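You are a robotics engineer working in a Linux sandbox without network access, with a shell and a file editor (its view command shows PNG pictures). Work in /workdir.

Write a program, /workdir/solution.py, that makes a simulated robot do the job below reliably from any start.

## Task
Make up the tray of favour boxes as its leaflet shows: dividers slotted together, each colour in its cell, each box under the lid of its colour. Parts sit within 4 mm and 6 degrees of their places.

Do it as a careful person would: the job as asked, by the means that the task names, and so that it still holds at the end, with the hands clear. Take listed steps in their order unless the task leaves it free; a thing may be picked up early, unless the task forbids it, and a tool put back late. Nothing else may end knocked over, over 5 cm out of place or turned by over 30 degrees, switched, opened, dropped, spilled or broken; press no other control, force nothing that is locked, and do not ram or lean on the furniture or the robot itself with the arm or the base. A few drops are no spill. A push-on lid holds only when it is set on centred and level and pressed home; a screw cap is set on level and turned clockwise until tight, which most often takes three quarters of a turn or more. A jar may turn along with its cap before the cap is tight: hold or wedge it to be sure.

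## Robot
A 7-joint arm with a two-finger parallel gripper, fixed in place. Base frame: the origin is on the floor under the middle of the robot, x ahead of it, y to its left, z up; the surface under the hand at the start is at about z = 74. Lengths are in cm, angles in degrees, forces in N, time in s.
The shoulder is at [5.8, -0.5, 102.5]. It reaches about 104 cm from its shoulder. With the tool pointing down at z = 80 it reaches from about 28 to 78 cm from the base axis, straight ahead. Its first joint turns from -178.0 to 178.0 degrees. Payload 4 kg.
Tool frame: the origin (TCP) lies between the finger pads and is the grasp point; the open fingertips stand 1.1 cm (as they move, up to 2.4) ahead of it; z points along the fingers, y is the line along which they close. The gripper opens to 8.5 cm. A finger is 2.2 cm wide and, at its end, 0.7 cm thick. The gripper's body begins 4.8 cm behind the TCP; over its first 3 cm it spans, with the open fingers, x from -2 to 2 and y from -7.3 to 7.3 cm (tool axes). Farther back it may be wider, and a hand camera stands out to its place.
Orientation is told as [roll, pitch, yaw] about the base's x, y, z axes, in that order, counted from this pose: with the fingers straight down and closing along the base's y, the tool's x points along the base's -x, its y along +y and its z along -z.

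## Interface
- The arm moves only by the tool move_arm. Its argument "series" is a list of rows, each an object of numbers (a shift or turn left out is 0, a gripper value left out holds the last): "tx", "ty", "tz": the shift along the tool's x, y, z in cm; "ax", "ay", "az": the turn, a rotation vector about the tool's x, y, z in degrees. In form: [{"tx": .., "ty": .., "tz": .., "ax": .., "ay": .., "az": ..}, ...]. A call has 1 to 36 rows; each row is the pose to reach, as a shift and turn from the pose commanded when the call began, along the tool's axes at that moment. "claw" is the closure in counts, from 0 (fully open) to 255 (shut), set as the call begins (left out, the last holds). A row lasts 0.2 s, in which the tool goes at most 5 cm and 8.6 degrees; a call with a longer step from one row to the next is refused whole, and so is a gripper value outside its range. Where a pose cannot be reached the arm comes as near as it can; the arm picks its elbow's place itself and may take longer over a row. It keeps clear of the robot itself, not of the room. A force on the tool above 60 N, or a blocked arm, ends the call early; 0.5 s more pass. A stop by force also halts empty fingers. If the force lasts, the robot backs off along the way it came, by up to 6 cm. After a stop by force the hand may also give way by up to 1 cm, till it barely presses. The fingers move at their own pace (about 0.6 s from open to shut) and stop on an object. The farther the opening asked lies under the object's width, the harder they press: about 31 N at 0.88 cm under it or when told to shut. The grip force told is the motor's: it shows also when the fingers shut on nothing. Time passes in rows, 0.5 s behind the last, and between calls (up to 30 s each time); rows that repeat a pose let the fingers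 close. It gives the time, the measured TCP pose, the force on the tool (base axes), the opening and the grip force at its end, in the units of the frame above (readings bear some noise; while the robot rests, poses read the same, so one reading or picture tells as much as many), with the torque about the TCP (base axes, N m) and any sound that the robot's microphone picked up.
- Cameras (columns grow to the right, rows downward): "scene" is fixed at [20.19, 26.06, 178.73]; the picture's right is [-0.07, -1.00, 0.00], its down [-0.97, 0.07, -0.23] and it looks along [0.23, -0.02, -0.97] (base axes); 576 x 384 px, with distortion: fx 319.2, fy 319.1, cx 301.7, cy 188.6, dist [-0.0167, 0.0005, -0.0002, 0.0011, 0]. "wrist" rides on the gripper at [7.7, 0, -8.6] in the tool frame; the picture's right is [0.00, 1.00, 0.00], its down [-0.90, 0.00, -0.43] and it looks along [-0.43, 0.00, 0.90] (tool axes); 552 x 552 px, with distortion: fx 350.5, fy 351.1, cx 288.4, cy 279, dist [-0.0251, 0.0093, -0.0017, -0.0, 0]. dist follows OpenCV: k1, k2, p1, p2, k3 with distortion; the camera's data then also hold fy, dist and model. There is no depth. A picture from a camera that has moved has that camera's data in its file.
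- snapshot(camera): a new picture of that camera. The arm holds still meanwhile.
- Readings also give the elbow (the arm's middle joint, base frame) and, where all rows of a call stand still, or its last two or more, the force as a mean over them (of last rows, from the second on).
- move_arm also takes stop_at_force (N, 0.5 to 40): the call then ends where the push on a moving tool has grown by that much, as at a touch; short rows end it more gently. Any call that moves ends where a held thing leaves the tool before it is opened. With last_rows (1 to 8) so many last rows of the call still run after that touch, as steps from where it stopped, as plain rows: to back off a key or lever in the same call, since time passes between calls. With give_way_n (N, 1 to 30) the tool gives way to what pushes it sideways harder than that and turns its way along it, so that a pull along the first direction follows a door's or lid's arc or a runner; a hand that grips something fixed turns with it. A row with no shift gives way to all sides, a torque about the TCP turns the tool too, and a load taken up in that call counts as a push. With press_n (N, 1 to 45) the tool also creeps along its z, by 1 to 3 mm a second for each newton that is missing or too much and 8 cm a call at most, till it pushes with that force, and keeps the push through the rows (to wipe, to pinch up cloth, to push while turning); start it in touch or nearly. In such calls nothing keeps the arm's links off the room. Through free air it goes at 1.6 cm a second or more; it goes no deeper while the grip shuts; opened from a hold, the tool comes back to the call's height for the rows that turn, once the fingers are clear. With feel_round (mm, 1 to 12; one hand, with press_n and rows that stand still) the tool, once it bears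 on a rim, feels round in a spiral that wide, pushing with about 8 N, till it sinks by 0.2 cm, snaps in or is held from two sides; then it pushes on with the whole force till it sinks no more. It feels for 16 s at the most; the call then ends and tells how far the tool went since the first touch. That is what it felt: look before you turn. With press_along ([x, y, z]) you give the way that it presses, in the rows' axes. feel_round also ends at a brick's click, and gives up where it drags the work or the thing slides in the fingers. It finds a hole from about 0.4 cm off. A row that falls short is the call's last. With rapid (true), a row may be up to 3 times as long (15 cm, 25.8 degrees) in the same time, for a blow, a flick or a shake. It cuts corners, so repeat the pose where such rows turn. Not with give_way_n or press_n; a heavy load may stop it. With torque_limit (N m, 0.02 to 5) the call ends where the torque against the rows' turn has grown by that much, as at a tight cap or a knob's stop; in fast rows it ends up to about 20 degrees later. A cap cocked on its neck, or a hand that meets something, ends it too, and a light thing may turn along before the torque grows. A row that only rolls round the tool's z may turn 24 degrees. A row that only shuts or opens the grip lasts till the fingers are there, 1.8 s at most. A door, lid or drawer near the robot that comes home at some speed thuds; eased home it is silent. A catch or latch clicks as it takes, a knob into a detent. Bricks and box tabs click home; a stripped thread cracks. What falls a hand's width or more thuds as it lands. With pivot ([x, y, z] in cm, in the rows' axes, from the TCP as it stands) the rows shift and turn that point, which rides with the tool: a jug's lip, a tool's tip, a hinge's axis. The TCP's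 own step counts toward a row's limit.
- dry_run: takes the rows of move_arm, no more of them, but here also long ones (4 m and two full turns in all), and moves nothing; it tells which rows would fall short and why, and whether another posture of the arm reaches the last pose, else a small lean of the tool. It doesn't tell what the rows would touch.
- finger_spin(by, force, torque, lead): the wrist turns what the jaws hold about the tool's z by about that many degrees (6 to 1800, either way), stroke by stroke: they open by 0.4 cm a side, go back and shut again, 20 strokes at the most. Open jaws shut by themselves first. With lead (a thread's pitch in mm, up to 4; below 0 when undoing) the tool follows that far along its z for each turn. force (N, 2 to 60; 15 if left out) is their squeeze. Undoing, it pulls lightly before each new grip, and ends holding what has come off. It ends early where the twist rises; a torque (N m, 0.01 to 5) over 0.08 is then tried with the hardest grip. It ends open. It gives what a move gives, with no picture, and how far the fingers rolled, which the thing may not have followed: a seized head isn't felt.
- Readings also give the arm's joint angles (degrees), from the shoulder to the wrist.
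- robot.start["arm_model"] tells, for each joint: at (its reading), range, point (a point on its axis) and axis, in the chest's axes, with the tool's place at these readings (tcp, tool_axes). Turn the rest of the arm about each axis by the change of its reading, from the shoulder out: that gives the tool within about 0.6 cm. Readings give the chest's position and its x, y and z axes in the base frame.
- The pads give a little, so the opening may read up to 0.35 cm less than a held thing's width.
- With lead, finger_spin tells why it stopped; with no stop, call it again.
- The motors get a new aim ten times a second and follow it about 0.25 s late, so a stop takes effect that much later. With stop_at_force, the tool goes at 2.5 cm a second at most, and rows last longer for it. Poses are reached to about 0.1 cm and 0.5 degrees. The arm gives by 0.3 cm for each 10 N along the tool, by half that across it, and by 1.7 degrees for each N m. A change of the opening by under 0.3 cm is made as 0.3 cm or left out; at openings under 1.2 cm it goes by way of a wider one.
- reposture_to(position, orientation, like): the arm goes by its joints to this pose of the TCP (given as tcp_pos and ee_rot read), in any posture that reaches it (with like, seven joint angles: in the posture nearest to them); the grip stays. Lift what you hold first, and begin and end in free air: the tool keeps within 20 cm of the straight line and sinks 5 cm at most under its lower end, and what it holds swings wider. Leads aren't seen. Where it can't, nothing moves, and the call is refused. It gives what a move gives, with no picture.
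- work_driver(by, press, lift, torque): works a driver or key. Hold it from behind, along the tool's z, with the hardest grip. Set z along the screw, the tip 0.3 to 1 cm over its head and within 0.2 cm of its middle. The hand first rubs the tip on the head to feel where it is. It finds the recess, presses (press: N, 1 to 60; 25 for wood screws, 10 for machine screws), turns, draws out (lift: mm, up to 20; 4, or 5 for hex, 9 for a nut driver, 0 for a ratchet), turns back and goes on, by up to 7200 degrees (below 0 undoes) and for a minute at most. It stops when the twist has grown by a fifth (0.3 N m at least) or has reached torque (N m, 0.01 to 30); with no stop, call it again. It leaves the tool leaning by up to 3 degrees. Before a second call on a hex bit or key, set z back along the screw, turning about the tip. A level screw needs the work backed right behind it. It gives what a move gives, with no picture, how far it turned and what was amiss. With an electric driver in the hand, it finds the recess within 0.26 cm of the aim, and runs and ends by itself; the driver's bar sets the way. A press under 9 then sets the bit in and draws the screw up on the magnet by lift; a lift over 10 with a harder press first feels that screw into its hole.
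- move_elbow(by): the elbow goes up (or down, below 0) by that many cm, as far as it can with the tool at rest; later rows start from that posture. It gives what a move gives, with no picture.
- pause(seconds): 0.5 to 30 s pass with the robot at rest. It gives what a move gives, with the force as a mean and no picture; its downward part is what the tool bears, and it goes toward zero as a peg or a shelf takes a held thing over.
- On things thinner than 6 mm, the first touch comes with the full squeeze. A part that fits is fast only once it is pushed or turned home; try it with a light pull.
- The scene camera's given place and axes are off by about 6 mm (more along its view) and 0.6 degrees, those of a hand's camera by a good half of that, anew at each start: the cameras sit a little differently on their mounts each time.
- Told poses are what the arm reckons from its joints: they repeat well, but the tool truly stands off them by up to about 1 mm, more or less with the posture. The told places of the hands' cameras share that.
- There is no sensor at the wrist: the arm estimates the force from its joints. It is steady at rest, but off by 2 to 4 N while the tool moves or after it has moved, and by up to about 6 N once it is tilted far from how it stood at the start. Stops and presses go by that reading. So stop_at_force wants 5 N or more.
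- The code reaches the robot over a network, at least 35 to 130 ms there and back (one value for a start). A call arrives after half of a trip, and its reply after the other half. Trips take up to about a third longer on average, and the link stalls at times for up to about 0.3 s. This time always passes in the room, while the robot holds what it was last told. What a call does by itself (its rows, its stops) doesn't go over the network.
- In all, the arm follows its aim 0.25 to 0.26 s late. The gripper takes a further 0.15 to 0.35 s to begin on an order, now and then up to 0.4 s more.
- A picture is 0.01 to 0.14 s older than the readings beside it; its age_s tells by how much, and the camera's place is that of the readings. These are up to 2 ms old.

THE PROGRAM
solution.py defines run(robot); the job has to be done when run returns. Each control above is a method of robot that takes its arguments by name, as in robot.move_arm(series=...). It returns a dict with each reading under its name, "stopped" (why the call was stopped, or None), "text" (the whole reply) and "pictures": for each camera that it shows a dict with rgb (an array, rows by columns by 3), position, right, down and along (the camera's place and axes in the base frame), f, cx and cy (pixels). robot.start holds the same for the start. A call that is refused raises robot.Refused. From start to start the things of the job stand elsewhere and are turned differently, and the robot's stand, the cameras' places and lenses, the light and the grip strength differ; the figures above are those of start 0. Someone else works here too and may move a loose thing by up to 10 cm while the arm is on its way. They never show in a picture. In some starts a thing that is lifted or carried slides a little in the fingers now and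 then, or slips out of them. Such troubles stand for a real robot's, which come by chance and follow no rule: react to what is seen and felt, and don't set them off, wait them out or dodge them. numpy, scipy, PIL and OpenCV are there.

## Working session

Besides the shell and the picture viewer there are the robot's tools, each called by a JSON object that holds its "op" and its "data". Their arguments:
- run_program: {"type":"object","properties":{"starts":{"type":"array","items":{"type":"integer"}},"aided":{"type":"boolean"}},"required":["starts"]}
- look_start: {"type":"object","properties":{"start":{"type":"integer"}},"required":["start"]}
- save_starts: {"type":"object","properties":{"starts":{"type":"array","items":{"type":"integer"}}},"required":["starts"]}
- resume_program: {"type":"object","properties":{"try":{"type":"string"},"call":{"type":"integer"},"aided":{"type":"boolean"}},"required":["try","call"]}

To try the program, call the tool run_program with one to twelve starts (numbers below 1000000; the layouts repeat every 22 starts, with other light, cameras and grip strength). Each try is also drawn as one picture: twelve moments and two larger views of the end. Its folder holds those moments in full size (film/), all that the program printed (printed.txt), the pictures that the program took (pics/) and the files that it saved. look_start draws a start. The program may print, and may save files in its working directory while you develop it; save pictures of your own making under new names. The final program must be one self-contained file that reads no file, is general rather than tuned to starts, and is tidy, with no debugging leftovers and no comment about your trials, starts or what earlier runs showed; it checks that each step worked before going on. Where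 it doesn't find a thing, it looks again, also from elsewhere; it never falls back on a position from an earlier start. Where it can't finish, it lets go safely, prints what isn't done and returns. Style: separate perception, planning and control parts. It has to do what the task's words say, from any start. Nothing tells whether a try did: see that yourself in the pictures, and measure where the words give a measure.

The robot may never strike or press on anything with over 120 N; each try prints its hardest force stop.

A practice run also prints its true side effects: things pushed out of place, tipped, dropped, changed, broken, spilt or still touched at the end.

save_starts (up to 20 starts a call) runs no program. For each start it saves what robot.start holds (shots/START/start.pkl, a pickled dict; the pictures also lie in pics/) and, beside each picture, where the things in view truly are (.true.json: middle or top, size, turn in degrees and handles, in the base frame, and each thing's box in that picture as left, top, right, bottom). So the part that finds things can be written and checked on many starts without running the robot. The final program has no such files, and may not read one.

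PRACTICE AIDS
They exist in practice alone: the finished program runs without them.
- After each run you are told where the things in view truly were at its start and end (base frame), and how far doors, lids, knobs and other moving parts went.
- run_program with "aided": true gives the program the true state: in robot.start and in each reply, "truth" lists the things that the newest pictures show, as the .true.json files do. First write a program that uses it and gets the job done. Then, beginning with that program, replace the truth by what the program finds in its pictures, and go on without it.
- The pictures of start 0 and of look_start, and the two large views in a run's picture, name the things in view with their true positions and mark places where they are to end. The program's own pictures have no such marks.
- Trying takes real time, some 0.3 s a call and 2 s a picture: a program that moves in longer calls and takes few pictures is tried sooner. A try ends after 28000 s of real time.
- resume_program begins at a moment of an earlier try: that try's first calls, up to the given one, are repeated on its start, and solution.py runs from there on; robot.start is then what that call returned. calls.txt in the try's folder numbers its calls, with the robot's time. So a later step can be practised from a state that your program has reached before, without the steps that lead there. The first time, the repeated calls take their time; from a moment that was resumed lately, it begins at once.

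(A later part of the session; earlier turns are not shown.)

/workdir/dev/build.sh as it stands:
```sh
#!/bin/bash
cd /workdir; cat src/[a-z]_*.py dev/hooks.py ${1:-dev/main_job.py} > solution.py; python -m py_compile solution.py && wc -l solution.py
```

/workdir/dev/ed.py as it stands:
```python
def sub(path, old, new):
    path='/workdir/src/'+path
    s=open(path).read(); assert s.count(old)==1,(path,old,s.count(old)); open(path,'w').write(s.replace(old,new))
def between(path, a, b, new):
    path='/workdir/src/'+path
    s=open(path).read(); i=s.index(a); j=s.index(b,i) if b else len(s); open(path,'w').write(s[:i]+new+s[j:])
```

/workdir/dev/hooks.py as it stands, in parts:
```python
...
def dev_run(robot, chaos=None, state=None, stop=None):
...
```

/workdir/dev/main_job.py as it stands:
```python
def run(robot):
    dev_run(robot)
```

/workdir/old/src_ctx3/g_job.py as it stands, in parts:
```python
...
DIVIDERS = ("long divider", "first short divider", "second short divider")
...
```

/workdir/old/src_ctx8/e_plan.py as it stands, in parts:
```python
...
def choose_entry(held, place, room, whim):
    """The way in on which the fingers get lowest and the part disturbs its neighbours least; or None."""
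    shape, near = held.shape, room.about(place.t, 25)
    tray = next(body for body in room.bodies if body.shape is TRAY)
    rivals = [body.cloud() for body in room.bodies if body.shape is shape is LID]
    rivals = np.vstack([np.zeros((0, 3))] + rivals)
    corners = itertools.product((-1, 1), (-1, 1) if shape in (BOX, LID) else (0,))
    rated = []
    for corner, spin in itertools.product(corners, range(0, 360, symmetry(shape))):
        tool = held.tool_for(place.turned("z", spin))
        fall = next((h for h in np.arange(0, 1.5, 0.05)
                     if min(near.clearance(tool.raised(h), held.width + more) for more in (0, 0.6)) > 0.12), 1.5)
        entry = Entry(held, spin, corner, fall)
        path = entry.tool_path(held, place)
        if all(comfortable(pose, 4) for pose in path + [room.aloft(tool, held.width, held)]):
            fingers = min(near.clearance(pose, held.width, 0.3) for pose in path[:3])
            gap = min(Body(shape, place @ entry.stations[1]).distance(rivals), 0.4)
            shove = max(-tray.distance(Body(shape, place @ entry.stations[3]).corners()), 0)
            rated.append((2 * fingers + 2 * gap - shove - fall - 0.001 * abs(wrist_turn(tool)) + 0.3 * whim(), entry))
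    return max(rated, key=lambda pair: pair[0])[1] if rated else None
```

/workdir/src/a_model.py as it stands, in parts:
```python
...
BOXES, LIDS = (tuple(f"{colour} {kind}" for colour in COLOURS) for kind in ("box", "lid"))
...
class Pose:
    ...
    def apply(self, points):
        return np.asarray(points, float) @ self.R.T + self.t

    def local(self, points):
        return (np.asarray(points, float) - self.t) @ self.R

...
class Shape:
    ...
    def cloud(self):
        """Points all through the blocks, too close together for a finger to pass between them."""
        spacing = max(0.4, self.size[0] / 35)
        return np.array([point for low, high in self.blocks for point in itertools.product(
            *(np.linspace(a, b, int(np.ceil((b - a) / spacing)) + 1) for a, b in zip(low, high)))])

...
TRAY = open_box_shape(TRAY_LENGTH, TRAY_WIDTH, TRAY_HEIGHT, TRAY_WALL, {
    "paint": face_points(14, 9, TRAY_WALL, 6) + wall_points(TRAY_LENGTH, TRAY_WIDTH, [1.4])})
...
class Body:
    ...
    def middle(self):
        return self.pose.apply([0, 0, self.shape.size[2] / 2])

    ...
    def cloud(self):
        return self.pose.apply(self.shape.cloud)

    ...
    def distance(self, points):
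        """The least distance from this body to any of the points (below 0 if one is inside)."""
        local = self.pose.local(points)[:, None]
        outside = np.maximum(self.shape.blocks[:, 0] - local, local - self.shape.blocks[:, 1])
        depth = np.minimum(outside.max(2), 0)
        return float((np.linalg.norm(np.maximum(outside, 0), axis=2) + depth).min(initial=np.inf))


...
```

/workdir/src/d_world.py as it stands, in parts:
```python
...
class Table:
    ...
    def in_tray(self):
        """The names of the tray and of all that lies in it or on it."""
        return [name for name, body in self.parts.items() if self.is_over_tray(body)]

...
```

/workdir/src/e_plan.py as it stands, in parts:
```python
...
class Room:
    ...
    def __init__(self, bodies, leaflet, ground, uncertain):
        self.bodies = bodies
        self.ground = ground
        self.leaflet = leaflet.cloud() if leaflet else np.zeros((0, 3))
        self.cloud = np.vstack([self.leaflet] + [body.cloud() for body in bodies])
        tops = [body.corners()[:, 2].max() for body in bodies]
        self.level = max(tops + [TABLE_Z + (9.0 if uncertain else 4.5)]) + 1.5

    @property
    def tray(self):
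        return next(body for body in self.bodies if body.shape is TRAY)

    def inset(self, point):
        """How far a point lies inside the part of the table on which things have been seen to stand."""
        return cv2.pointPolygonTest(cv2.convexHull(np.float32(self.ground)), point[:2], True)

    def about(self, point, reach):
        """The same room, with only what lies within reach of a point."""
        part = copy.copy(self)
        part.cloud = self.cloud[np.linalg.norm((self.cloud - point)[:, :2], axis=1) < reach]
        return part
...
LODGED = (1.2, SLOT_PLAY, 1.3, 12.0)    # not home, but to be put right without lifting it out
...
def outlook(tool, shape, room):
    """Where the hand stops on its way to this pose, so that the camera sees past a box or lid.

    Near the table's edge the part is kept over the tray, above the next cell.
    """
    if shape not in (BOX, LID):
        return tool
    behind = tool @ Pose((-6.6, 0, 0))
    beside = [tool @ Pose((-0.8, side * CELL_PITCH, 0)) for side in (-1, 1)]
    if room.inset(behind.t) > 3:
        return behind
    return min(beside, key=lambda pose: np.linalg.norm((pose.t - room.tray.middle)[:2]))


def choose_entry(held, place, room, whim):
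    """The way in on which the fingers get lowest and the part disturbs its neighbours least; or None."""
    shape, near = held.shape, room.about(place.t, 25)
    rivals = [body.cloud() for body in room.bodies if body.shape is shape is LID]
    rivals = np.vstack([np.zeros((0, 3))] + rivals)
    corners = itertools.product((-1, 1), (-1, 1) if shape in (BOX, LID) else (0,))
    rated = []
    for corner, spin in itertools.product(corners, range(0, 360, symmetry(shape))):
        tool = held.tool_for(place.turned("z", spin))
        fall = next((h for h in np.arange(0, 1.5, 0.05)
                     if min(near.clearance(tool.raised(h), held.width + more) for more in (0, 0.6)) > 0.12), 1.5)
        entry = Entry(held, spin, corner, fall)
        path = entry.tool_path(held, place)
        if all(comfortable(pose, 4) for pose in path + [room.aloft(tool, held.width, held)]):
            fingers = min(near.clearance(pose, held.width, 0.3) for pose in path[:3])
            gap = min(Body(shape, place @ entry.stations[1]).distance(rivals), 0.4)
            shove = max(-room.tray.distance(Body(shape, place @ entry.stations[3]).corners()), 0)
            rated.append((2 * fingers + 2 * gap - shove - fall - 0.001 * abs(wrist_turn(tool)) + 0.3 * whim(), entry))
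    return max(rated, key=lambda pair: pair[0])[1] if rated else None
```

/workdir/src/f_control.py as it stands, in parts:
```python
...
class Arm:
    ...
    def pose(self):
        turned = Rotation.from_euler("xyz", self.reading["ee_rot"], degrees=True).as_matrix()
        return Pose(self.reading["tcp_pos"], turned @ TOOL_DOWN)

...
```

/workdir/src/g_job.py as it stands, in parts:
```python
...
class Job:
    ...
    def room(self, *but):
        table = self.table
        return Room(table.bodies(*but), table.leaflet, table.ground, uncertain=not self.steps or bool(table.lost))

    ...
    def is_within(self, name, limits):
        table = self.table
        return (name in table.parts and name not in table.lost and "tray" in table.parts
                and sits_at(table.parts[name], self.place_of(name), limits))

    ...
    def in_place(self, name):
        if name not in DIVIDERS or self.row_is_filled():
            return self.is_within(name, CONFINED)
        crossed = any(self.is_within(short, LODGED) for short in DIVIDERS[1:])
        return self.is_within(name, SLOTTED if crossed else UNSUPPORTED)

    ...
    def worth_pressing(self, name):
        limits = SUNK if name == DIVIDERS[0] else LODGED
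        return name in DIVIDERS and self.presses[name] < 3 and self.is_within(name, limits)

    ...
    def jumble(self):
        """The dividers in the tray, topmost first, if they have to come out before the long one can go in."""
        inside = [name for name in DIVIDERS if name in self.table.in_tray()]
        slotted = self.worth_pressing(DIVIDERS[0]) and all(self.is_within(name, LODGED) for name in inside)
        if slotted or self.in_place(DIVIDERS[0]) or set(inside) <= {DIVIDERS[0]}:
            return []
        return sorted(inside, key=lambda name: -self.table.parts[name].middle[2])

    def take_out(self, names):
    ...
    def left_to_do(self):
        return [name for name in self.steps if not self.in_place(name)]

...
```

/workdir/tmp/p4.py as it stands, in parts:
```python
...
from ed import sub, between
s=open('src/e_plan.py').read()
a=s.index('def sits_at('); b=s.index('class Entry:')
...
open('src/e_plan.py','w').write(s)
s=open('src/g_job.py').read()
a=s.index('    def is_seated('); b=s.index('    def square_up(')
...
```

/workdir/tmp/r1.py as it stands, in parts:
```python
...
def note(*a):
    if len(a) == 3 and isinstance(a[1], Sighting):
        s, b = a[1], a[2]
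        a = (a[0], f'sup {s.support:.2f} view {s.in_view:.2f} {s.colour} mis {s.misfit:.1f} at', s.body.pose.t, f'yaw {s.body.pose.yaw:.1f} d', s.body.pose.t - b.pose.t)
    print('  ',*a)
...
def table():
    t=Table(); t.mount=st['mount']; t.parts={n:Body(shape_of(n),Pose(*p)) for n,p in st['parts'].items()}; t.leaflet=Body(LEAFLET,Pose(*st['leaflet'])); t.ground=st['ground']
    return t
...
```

View /workdir/tmp/m1.png

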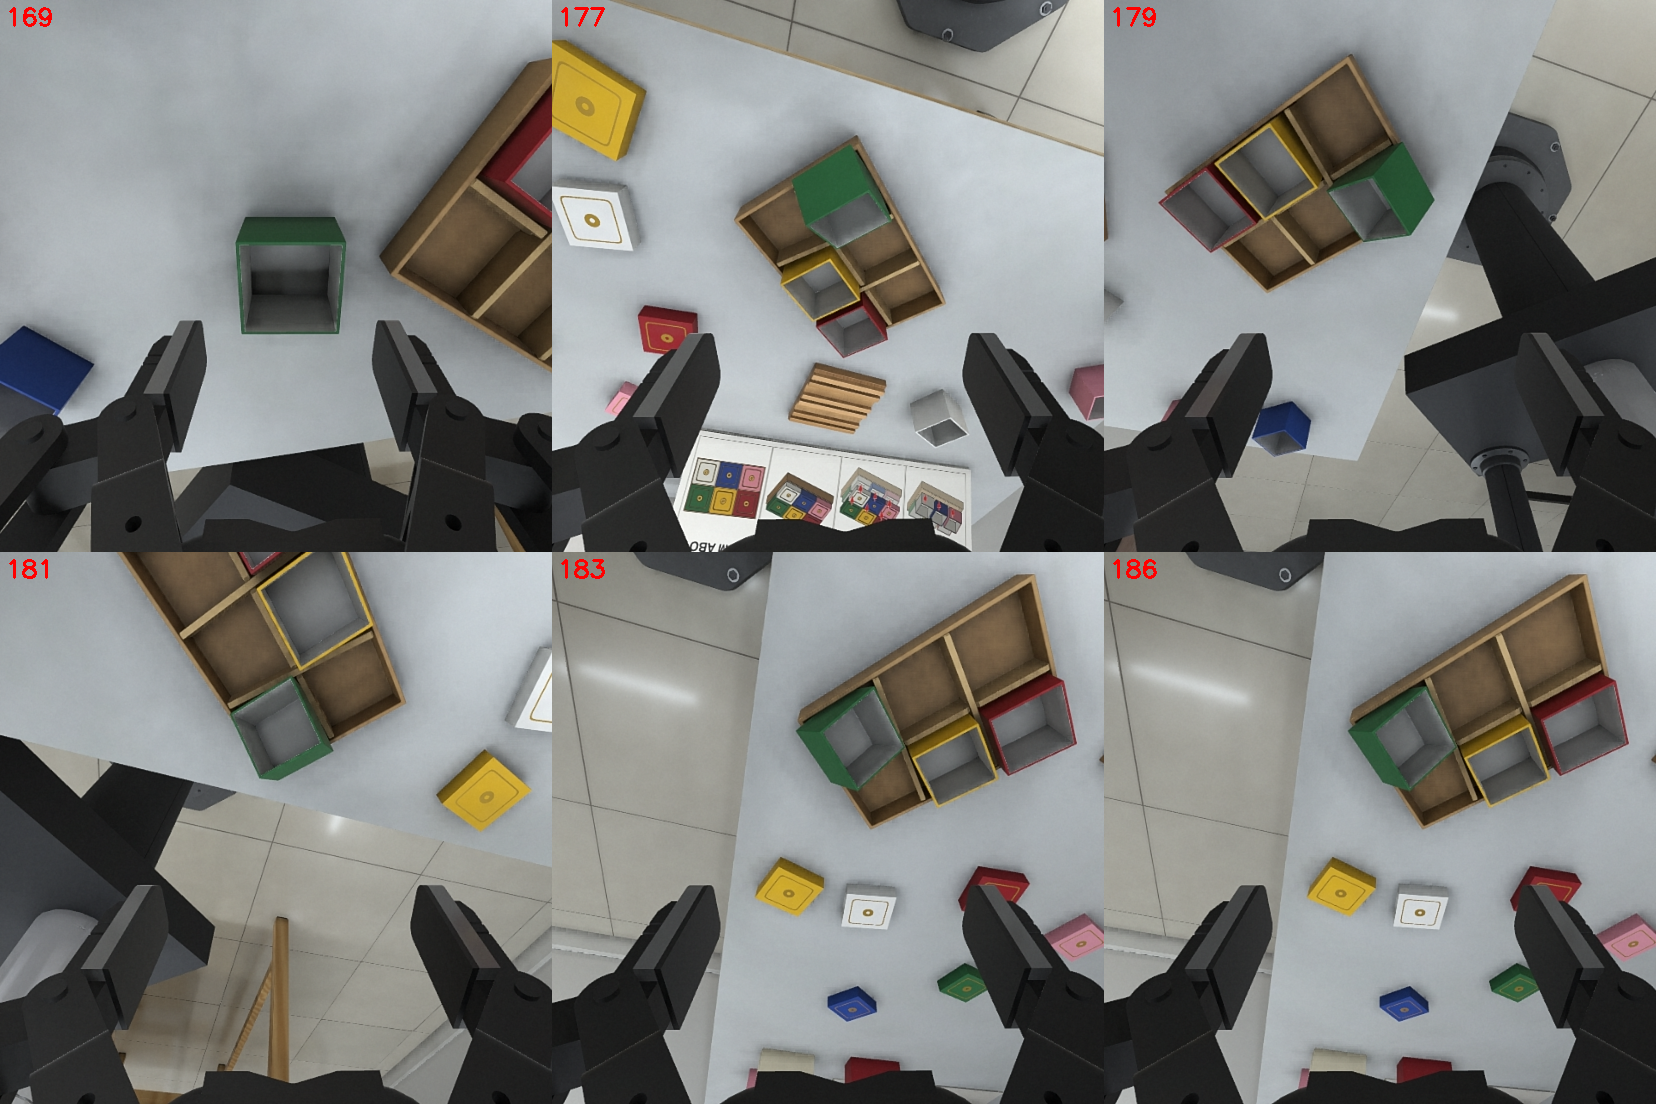

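```bash
cd /workdir && sed -n 165,301p src/d_world.py
```

```text
        if name == "tray":
            back = old.pose.R[:, 1] if old else body.middle - SHOULDER
            yaw = body.pose.yaw + 180 * (body.pose.R[:2, 1] @ back[:2] < 0)
            body = Body(TRAY, Pose.flat(*body.pose.t[:2], TABLE_Z, yaw))
            for other in self.in_tray() if old else ():
                self.parts[other] = self.parts[other].carried(body.pose @ old.pose.inverse())
        self.parts[name] = body
        self.lost.pop(name, None)

    def doubt(self, name):
        self.lost[name] = self.parts[name].middle

    def take_in(self, views, wanted):
        """Enters the wanted things that the pictures show standing on the table; returns their names."""
        screens = [self.leaflet] if self.leaflet else []
        shapes = [shape for shape in (TRAY, RACK, BOX, LID) if shape in map(shape_of, wanted)]
        sightings = []
        for sighting in sorted((s for view in views for s in sweep(view, shapes)), key=lambda s: -s.merit):
            name = part_name(sighting)
            repeated = any(name == part_name(s) and np.linalg.norm(s.body.middle - sighting.body.middle) < 0.5
                           for s in sightings)
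            if not repeated and sighting.view.shows(sighting.body.middle[None], None, screens)[0]:
                sightings.append(sighting)
        rated = sorted(((corroboration(s, views, screens), s) for s in sightings), key=lambda pair: -pair[0])
        found = {}
        for credit, sighting in rated:
            name = part_name(sighting)
            if name not in found and credit > 0.42 and not any(overlap(sighting.body, b) for b in found.values()):
                found[name] = sighting.body
        names = [name for name in found if name in wanted]
        for name in names:
            self.enter(name, found[name])
        return names

    def take_in_dividers(self, views):
        """Enters the dividers, if one of the pictures shows all three standing in the rack."""
        rack = self.parts["rack"]
        for view in sorted(views, key=lambda v: -unit(rack.middle - v.camera.t) @ v.camera.R[:, 2]):
            if view.shows(rack.points()).mean() > 0.7:
                bodies = sorted((sighting.body for sighting in find_racked(view, rack)),
                                key=lambda body: (body.shape is SHORT, np.linalg.norm(body.middle - SHOULDER)))
                if [body.shape for body in bodies] == [LONG, SHORT, SHORT]:
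                    self.parts.update(zip(DIVIDERS, bodies))
                    return

    def see(self, views, name, reach, held=(), freedom=RESTING):
        """Looks for a thing near its known place and updates that; tells whether it was seen."""
        body = self.parts[name]
        others = neighbours(body, self.bodies(name)) + list(held)
        sightings = [Sighting(view, track(view, body, reach, others, freedom), others) for view in views]
        for sighting in sightings: note(name, sighting, body)
        well_lit = body.pose.tilt < 1 and (body.shape is LID or body.pose.t[2] < TABLE_Z + 0.1)
        lenience = min(self.false_alarms[name], 3)
        good = [s for s in sightings if s.support > 0.7 - 0.07 * lenience
                and s.in_view > (0.1 if name == "tray" else 0.25 - 0.05 * lenience)
                and (s.colour in (None, paint_of(name)) or lenience or not well_lit)]
        if good:
            body = max(good, key=lambda s: s.support + 0.3 * s.in_view).body
            self.enter(name, refine([s.view for s in good], body, freedom, others) if len(good) > 1 else body)
        return bool(good)

    def see_loaded_tray(self, views, held=(), radius=0.0):
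        """Looks for the tray together with what stands in it: near its known place, or within the radius."""
        tray, names = self.parts["tray"], self.in_tray()
        load = [self.parts[name].carried(tray.pose.inverse()) for name in names if name != "tray"]
        shape = joined([Body(TRAY, Pose())] + [b for b in load if max(b.pose.tilt, abs(wrap(b.pose.yaw, 90))) < 6])
        others = neighbours(tray, self.bodies(*names)) + list(held)
        guesses = [(view, tray.pose) for view in views]
        for view, height in itertools.product(views, (TRAY_HEIGHT, TRAY_WALL + BOX_HEIGHT) if radius else ()):
            guesses += [(view, Pose.flat(x, y, TABLE_Z, tray.pose.yaw + wrap(yaw - tray.pose.yaw, 180))) for x, y, yaw
                        in rectangles(view, TRAY_LENGTH, TRAY_WIDTH, TABLE_Z + height, tray.middle, radius, 2)]
        rated = []
        for view, pose in guesses:
            body = refine(views, search(view, Body(shape, pose), {0: 0.8, 1: 0.8, 5: 3}, others), RESTING, others)
            rated.append((joint_support(views, body, others, 0.05) + 0.05 * (pose is tray.pose), body.pose))
        credit, pose = max(rated, key=lambda pair: pair[0], default=(0.0, None))
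        note('loaded tray', credit, pose.t - tray.pose.t, pose.yaw - tray.pose.yaw, len(names), sorted(round(float(c), 2) for c, _ in rated) if radius else '')
        if credit > 0.5:
            self.enter("tray", Body(TRAY, pose))
        return credit > 0.5

    def see_seated(self, views, name, place):
        """Looks for a divider that stands in its place, turned as far as the slots let it."""
        body = Body(shape_of(name), place)
        others = neighbours(body, self.bodies(name))
        fits = [refine(views, track(view, body, 0.6, others, turn_reach=SLOT_PLAY), RESTING, others) for view in views]
        credit, body = max(((joint_support(views, fit, others, 0.3), fit) for fit in fits), key=lambda pair: pair[0])
        note('seated', name, credit, body.pose.t - place.t, wrap(body.pose.yaw - place.yaw, 180))
        if credit > 0.75:
            self.enter(name, body)

    def in_sight(self, views, name):
        """Whether at least two of the pictures should show most of a thing."""
        body = self.parts[name]
        others = neighbours(body, self.bodies(name)) if name != "tray" else ()
        return sum(support(view, body, others)[1] > 0.7 for view in views) >= 2

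    def review(self, views, names):
        """Brings those of the things up to date that the pictures should show."""
        names = [name for name in names if name in self.parts and self.in_sight(views, name)]
        if "tray" in names:
            self.see_loaded_tray(views, radius=20)
        moved = [name for name in names if name != "tray" and not self.see(views, name, 0.8)]
        if moved:
            self.take_in(views, moved)

    def rediscover(self, views, name, middle, reach, enough):
        """Searches the pictures for a lost thing; returns how sure the best guess is, and its place."""
        before = self.parts.get(name)
        if name in ("tray", "rack"):
            if not (name == "tray" and before and self.see_loaded_tray(views, radius=20)):
                self.take_in(views, [name])
            credit, body = float(name not in self.lost), self.parts.get(name)
        else:
            credit, body = find_fallen(views, shape_of(name), paint_of(name), middle, reach, self.bodies(name))
            note('fallen', name, credit, body.middle, body.pose.tilt)
        unmoved = (before and np.linalg.norm(body.middle - before.middle) < 0.3
                   and abs(body.pose.tilt - before.pose.tilt) < 6)
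        borne_out = body and np.linalg.norm(body.middle - middle) < 0.4
        if credit > enough - (0.25 if unmoved else 0.08 if borne_out else 0.0):
            self.false_alarms[name] = self.false_alarms[name] + 1 if unmoved else 0
            self.enter(name, levelled(body, TABLE_Z + TRAY_WALL * self.is_over_tray(body)))
        return credit, body.middle if body else middle


def see_in_hand(view, body):
    """A sighting of a held body: it may have slid along the pads, or turned between them."""
    frame = Pose(view.hand.pose.apply([0, 0, 1.7]), view.hand.pose.R)
    thin = body.shape in (LONG, SHORT)
    freedom = (0.04, 0.1, 0.02, 0.1, 0.2, 0.4) if thin else (0.5, 0.1, 0.5, 0.4, 5.0, 0.4)
    ranges = {1: 0.15} if thin else {0: 0.25, 1: 0.15}
    sighting = Sighting(view, refine([view], search(view, body, ranges, (), frame), freedom, (), frame))
    if sighting.support < 0.8 and not thin:
        slid = search(view, body, {0: 1.2, 2: 0.9, 4: 14}, (), frame)
        slid = search(view, slid, {0: 0.1, 1: 0.15, 2: 0.1}, (), frame)
        sighting = max(sighting, Sighting(view, refine([view], slid, freedom, (), frame)), key=lambda s: s.support)
    return sighting
```

```bash
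cd /workdir && grep -n "def in_tray" -B8 -A14 src/d_world.py; python3 - <<'EOF'
import sys
sys.path.insert(0,'dev')
from ed import sub
sub('g_job.py','''        """The dividers in the tray, topmost first, if they have to come out before the long one can go in."""
        inside = [name for name in DIVIDERS if name in self.table.in_tray()]
        slotted = self.worth_pressing(DIVIDERS[0]) and all(self.is_within(name, LODGED) for name in inside)
        if slotted or self.in_place(DIVIDERS[0]) or set(inside) <= {DIVIDERS[0]}:
            return []
        return sorted(inside, key=lambda name: -self.table.parts[name].middle[2])
''','''        """The parts in the tray, topmost first, that have to come out before the next one can go in."""
        inside = self.table.in_tray()
        names = [name for name in self.left_to_do()[1:] if name in inside and name not in DIVIDERS]
        dividers = [name for name in DIVIDERS if name in inside]
        slotted = self.worth_pressing(DIVIDERS[0]) and all(self.is_within(name, LODGED) for name in dividers)
        if not (slotted or self.in_place(DIVIDERS[0]) or set(dividers) <= {DIVIDERS[0]}):
            names += dividers
        return sorted(names, key=lambda name: -self.table.parts[name].middle[2])
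''')
EOF
cat dev/resume.py
```

```text
150-        """{name: body} of the boxes that are known to stand upright on the table."""
151-        return {name: body for name, body in self.parts.items() if name in BOXES and name not in self.lost
152-                and body.pose.tilt < 1 and abs(body.pose.t[2] - TABLE_Z) < 0.1}
153-
154-    def is_over_tray(self, body):
155-        tray = self.parts.get("tray")
156-        return bool(tray and (np.abs(tray.pose.local(body.middle)[:2]) < TRAY.size[:2] / 2).all())
157-
158:    def in_tray(self):
159-        """The names of the tray and of all that lies in it or on it."""
160-        return [name for name, body in self.parts.items() if self.is_over_tray(body)]
161-
162-    def enter(self, name, body):
163-        """Records where a thing is; what stands in the tray goes along with it."""
164-        old = self.parts.get(name)
165-        if name == "tray":
166-            back = old.pose.R[:, 1] if old else body.middle - SHOULDER
167-            yaw = body.pose.yaw + 180 * (body.pose.R[:2, 1] @ back[:2] < 0)
168-            body = Body(TRAY, Pose.flat(*body.pose.t[:2], TABLE_Z, yaw))
169-            for other in self.in_tray() if old else ():
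170-                self.parts[other] = self.parts[other].carried(body.pose @ old.pose.inverse())
171-        self.parts[name] = body
172-        self.lost.pop(name, None)
import pickle,sys,base64,subprocess
run,call=sys.argv[1],int(sys.argv[2]); extra=sys.argv[3] if len(sys.argv)>3 else 'None'
C,S=pickle.load(open(f'/workdir/runs/{run}/log.pkl','rb'))
s=[s for s in S if s['call']<=call][-1]; print('resume at call',s['call'],'lost',list(s['lost']),'carried',s['carried'])
open('/workdir/dev/main_resume.py','w').write(f'''
def run(robot):
    global BASE
    import base64
    BASE = {s['call']}
    dev_run(robot, None, pickle.loads(base64.b64decode({base64.b64encode(pickle.dumps(s))!r})), {extra})
''')
subprocess.run(['/workdir/dev/build.sh','dev/main_resume.py'])
```

```bash
cd /workdir && python3 - <<'EOF'
import sys
sys.path.insert(0,'dev')
from ed import sub
sub('e_plan.py','''    Near the table's edge the part is kept over the tray, above the next cell.
''','''    That is behind the place or, near the table's edge, on whichever side of it lies farther in.
''')
sub('e_plan.py','''    if room.inset(behind.t) > 3:
        return behind
    return min(beside, key=lambda pose: np.linalg.norm((pose.t - room.tray.middle)[:2]))
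''','''    return behind if room.inset(behind.t) > 3 else max(beside, key=lambda pose: room.inset(pose.t))
''')
sub('e_plan.py','''    rivals = [body.cloud()''','''    tray = next(body for body in room.bodies if body.shape is TRAY)
    rivals = [body.cloud()''')
sub('e_plan.py','''shove = max(-room.tray.distance(''','''shove = max(-tray.distance(''')
sub('e_plan.py','''    @property
    def tray(self):
        return next(body for body in self.bodies if body.shape is TRAY)

''','')
EOF
diff -r old/src_ctx8 src; python3 dev/resume.py 044_start418 174 "lambda job: job.in_place('pink box')"
```

```text
diff -r old/src_ctx8/e_plan.py src/e_plan.py
482c482
<     Near the table's edge the part is kept over the tray.
---
>     That is behind the place or, near the table's edge, on whichever side of it lies farther in.
486,487c486,488
<     far, near = (tool @ Pose((-back, 0, 0)) for back in (6.6, 2.4))
<     return far if room.inset(far.t) > 2 else near
---
>     behind = tool @ Pose((-6.6, 0, 0))
>     beside = [tool @ Pose((-0.8, side * CELL_PITCH, 0)) for side in (-1, 1)]
>     return behind if room.inset(behind.t) > 3 else max(beside, key=lambda pose: room.inset(pose.t))
diff -r old/src_ctx8/g_job.py src/g_job.py
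369,374c369,376
<         """The dividers in the tray, topmost first, if they have to come out before the long one can go in."""
<         inside = [name for name in DIVIDERS if name in self.table.in_tray()]
<         slotted = self.worth_pressing(DIVIDERS[0]) and all(self.is_within(name, LODGED) for name in inside)
<         if slotted or self.in_place(DIVIDERS[0]) or set(inside) <= {DIVIDERS[0]}:
<             return []
<         return sorted(inside, key=lambda name: -self.table.parts[name].middle[2])
---
>         """The parts in the tray, topmost first, that have to come out before the next one can go in."""
>         inside = self.table.in_tray()
>         names = [name for name in self.left_to_do()[1:] if name in inside and name not in DIVIDERS]
>         dividers = [name for name in DIVIDERS if name in inside]
>         slotted = self.worth_pressing(DIVIDERS[0]) and all(self.is_within(name, LODGED) for name in dividers)
>         if not (slotted or self.in_place(DIVIDERS[0]) or set(dividers) <= {DIVIDERS[0]}):
>             names += dividers
>         return sorted(names, key=lambda name: -self.table.parts[name].middle[2])
2478 solution.py
resume at call 173 lost ['green box'] carried None
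```

{"op": "resume_program", "data": {"try": "044_start418", "call": 173, "aided": false}}

```text
start 418: the program crashed; ended at 333 s after 0 calls; force stops 0; side effects: none; picture: runs/045_start418/film.png
truly, at the start (base frame, cm): brown favour tray middle [43.8, 16.0, 75.2], turned -89.0 degrees; long slotted divider middle [58.7, 36.3, 76.1], turned -51.0 degrees; short slotted divider middle [52.8, 31.6, 76.1], turned -51.0 degrees; short slotted divider middle [55.7, 33.9, 76.1], turned -51.0 degrees; red favour box middle [37.0, 47.0, 76.0], turned -143.0 degrees; red favour box lid middle [64.5, 14.9, 74.8], turned 138.0 degrees; yellow favour box middle [28.5, 24.1, 76.0], turned -9.0 degrees; yellow favour box lid middle [53.2, -3.4, 74.8], turned -154.0 degrees; green favour box middle [35.4, 28.2, 76.0], turned -57.0 degrees; green favour box lid middle [80.3, 7.0, 74.8], turned -65.0 degrees; pink favour box middle [26.7, 46.6, 76.0], turned 73.0 degrees; pink favour box lid middle [77.7, 21.9, 74.8], turned 109.0 degrees; blue favour box middle [20.0, 37.5, 76.0], turned -96.0 degrees; blue favour box lid middle [77.4, -9.1, 74.8], turned -86.0 degrees; white favour box middle [45.3, 41.9, 76.0], turned -170.0 degrees; white favour box lid middle [59.9, 2.3, 74.8], turned -36.0 degrees
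truly, at the end (base frame, cm): brown favour tray middle [43.8, 15.9, 75.2], turned -89.0 degrees; long slotted divider middle [43.8, 15.9, 75.4], turned 91.0 degrees; short slotted divider middle [43.8, 18.6, 75.4], turned 1.0 degrees; short slotted divider middle [43.9, 13.2, 75.4], turned -4.0 degrees; red favour box middle [46.6, 21.4, 76.3], turned -179.0 degrees; red favour box lid middle [64.5, 14.9, 74.8], turned 138.0 degrees; yellow favour box middle [46.6, 16.0, 76.3], turned 1.0 degrees; yellow favour box lid middle [53.2, -3.4, 74.8], turned -154.0 degrees; green favour box middle [41.3, 10.3, 77.3], turned 1.0 degrees; green favour box lid middle [80.3, 7.0, 74.8], turned -65.0 degrees; pink favour box middle [26.7, 46.6, 76.0], turned 73.0 degrees; pink favour box lid middle [77.7, 21.9, 74.8], turned 109.0 degrees; blue favour box middle [20.0, 37.5, 76.0], turned -96.0 degrees; blue favour box lid middle [77.4, -9.1, 74.8], turned -86.0 degrees; white favour box middle [45.3, 41.9, 76.0], turned -170.0 degrees; white favour box lid middle [59.9, 2.3, 74.8], turned -36.0 degrees
^^^^^^^^^^^^^^^^^^^^^^^^^^^^^^^^^^^^^^^^^^^^^^^^^^^^^^^^^^^^^^^^^^^^^^^^^^^^^^^^^^^^^^^^^^^^^^^^^^^^^^^^^^^^^^^^^^^^^^^^^^^^^^^^^^^^^^^^^^^^^^^^^^^^^^^^^^^^^^^^^^^^^^^^^^^^^^^^^^^^^^^^^^^^^^^^^^^^^^^^^^^^^^^^^^^^^^^^^^^^^^^^^^^^^^^^^^^^^^^^^^^^^^^^^^^^^^^^^^^^^^^^^^^^^^^^^^^^^^^^^^^^^^^^^^^^^^^^^^^^^^^^^^^^^^^^^^^^^^^^^^^^^^^^^^^^^^^^^^^^^^^^^^^^^^^^^^^^^^^^^^^^^^^^^^^^^^^^^^^^^^^^^^^^^^^^^^^^^^^^^^^^^^^^^^^^^^^^^^^^^^^^^^^^^^^^^^^^^^^^^^^^^^^^^^^^^^^^^^^^^^^^^^^^^^^^^^^^^^^^^^^^^^^^^^^^^^^^^^^^^^^^^^^^^^^^^^^^^^^^^^^^^^^^^^^^^^^^^^^^^^^^^^^^^^^^^^^^^^^^^^^^^^^^^^^^^^^^^^^^^^^^^^^^^^^^^^^^^^^^^^^^^^^^^^^^^^^^^^^^^^^^^^^^^^^^^^^^^^^^^^^^^^^^^^^^^^^^^^^^^^^^^^^^^^^^^^^^^^^^^^^^^^^^^^^^^^^^^^^^^^^^^^^^^^^^^^^^^^^^^^^^^^^^^^^^^^^^^^^^^^^^^^^^^^^^^^^^^^^^^^^^^^^^^^^^^^^^^^^^^^^^^^^^^^^^^^^^^^^^^^^^^^^^^^^^^^^^^^^^^^^^^^^^^^^^^^^^^^^^^^^^^^^^^^^^^^^^^^^^^^^^^^^^^^^^^^^^^^^^^^^^^^^^^^^^^^^^^^^^^^^^^^^^^^^^^^^^^^^^^^^^^^^^^^^^^^^^^^^^^^^^^^^^^^^^^^^^^^^^^^^^^^^^^^^^^^^^^^^^^^^^^^^^^^^^^^^^^^^^^^^^^^^^^^^^^^^^^^^^^^^^^^^^^^^^^^^^^^^^^^^^^^^^^^^^^^^^^^^^^^^^^^^^^^^^^^^^^^^^^^^^^^^^^^^^^^^^^^^^^^^^^^^^^^^^^^^^^^^^^^^^^^^^^^^^^^^^^^^^^^^^^^^^^^^^^^^^^^^^^^^^^^^^^^^^^^^^^^^^^^^^^^^^^^^^^^^^^^^^^^^^^^^^^^^^^^^^^^^^^^^^^^^^^^^^^^^^^^^^^^^^^^^^^^^^^^^^^^^^^^^^^^^^^^^^^^^^^^^^^^^^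^^^^^^^^^^^^^^^^^^^^^^^^^^^^^^^^^^^^^^^^^^^^^^^^^^^^^^^^^^^^^^^^^^^^^^^^^^^^^^^^^^^^^^^^^^^^^^^^^^^^^^^^^^^^^^^^^^^^^^^^^^^^^^^^^^^^^^^^^^^^^^^^^^^^^^^^^^^^^^^^^^^^^^^^^^^^^^^^^^^^^^^^^^^^^^^^^^^^^^^^^^^^^^^^^^^^^^^^^^^^^^^^^^^^^^^^^^^^^^^^^^^^^^^^^^^^^^^^^^^^^^^^^^^^^^^^^^^^^^^^^^^^^^^^^^^^^^^^^^^^^^^^^^^^^^^^^^^^^^^^^^^^^^^^^^^^^^^^^^^^^^^^^^^^^^^^^^^^^^^^^^^^^^^^^^^^^^^^^^^^^^^^^^^^^^^^^^^^^^^^^^^^^^^^^^^^^^^^^^^^^^^^^^^^^^^^^^^^^^^^^^^^^^^^^^^^^^^^^^^^^^^^^^^^^^^^^^^^^^^^^^^^^^^^^^^^^^^^^^^^^^^^^^^^^^^^^^^^^^^^^^^^^^^^^^^^^^^^^^^^^^^^^^^^^^^^^^^^^^^^^^^^^^^^^^^^^^^^^^^^^^^^^^^^^^^^^^^^^^^^^^^^^^^^^^^^^^^^^^^^^^^^^^^^^^^^^^^^^^^^^^^^^^^^^^^^^^^^^^^^^^^^^^^^^^^^^^^^^^^^^^^^^^^^^^^^^^^^^^^^^^^^^^^^^^^^^
  File "solution.py", line 2457, in dev_run
    rec = Recorder(robot, chaos); job = rec.job = Job(rec); act = job.act
                                                  ~~~^^^^^
  File "solution.py", line 1947, in __init__
    self.arm = Arm(robot)
               ~~~^^^^^^^
  File "solution.py", line 1817, in __init__
    self.tool_in_camera = told_camera(robot.start["pictures"]["wrist"]).inverse() @ self.pose
                                      ~~~~~~~~~~~~~~~~~~~~~~~^^^^^^^^^
KeyError: 'wrist'
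```

```bash
cd /workdir && python3 dev/resume.py 044_start418 183 "lambda job: job.in_place('pink box')"
```

```text
2478 solution.py
resume at call 183 lost [] carried None
```

{"op": "resume_program", "data": {"try": "044_start418", "call": 183, "aided": false}}

```text
start 418: the program ran to its end; ended at 481 s after 73 calls; force stops 0; side effects: none; picture: runs/046_start418/film.png
truly, at the start (base frame, cm): brown favour tray middle [43.8, 16.0, 75.2], turned -89.0 degrees; long slotted divider middle [58.7, 36.3, 76.1], turned -51.0 degrees; short slotted divider middle [52.8, 31.6, 76.1], turned -51.0 degrees; short slotted divider middle [55.7, 33.9, 76.1], turned -51.0 degrees; red favour box middle [37.0, 47.0, 76.0], turned -143.0 degrees; red favour box lid middle [64.5, 14.9, 74.8], turned 138.0 degrees; yellow favour box middle [28.5, 24.1, 76.0], turned -9.0 degrees; yellow favour box lid middle [53.2, -3.4, 74.8], turned -154.0 degrees; green favour box middle [35.4, 28.2, 76.0], turned -57.0 degrees; green favour box lid middle [80.3, 7.0, 74.8], turned -65.0 degrees; pink favour box middle [26.7, 46.6, 76.0], turned 73.0 degrees; pink favour box lid middle [77.7, 21.9, 74.8], turned 109.0 degrees; blue favour box middle [20.0, 37.5, 76.0], turned -96.0 degrees; blue favour box lid middle [77.4, -9.1, 74.8], turned -86.0 degrees; white favour box middle [45.3, 41.9, 76.0], turned -170.0 degrees; white favour box lid middle [59.9, 2.3, 74.8], turned -36.0 degrees
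truly, at the end (base frame, cm): brown favour tray middle [43.9, 16.2, 75.2], turned -89.0 degrees; long slotted divider middle [43.9, 16.2, 75.4], turned 91.0 degrees; short slotted divider middle [43.8, 18.9, 75.4], turned 1.0 degrees; short slotted divider middle [43.9, 13.5, 75.4], turned 2.0 degrees; red favour box middle [46.6, 21.6, 76.3], turned -179.0 degrees; red favour box lid middle [64.5, 14.9, 74.8], turned 138.0 degrees; yellow favour box middle [46.6, 16.2, 76.3], turned 1.0 degrees; yellow favour box lid middle [53.2, -3.4, 74.8], turned -154.0 degrees; green favour box middle [46.7, 10.7, 76.3], turned 1.0 degrees; green favour box lid middle [80.3, 7.0, 74.8], turned -65.0 degrees; pink favour box middle [41.1, 21.5, 76.3], turned 1.0 degrees; pink favour box lid middle [77.7, 21.9, 74.8], turned 109.0 degrees; blue favour box middle [20.0, 37.5, 76.0], turned -96.0 degrees; blue favour box lid middle [77.4, -9.1, 74.8], turned -86.0 degrees; white favour box middle [45.3, 41.9, 76.0], turned -170.0 degrees; white favour box lid middle [59.9, 2.3, 74.8], turned -36.0 degrees
FAILED Unfinished('dev stop') {}
```

```bash
cd /workdir && cat > dev/main_outlook.py <<'EOF'
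_outlook = outlook
STOP = []
def outlook(tool, shape, room):
    pose = _outlook(tool, shape, room); STOP[:] = [pose]
    if abs(tool.local(pose.t)[1]) > 3: note('SIDEWAYS', pose.t, room.inset(pose.t))
    return pose
def run(robot):
    rng = np.random.default_rng(int(np.ravel(robot.start['pictures']['wrist']['rgb'])[:9999].sum()))
    todo = {BOXES[rng.integers(3)], BOXES[rng.integers(6)], LIDS[rng.integers(6)], LIDS[rng.integers(6)]}
    def chaos(job, k):
        if job.carried not in todo or not STOP or 'stop_at_force' in k: return None
        last = k['series'][-1]
        end = job.arm.aim.apply([last[a] for a in ('tx', 'ty', 'tz')])
        if np.linalg.norm((end - STOP[0].t)[:2]) > 0.3: return None
        todo.discard(job.carried)
        return max(len(k['series']) - int(rng.integers(1, 5)), 0)
    dev_run(robot, chaos)
EOF
bash dev/build.sh dev/main_outlook.py
```

```text
2489 solution.py
```

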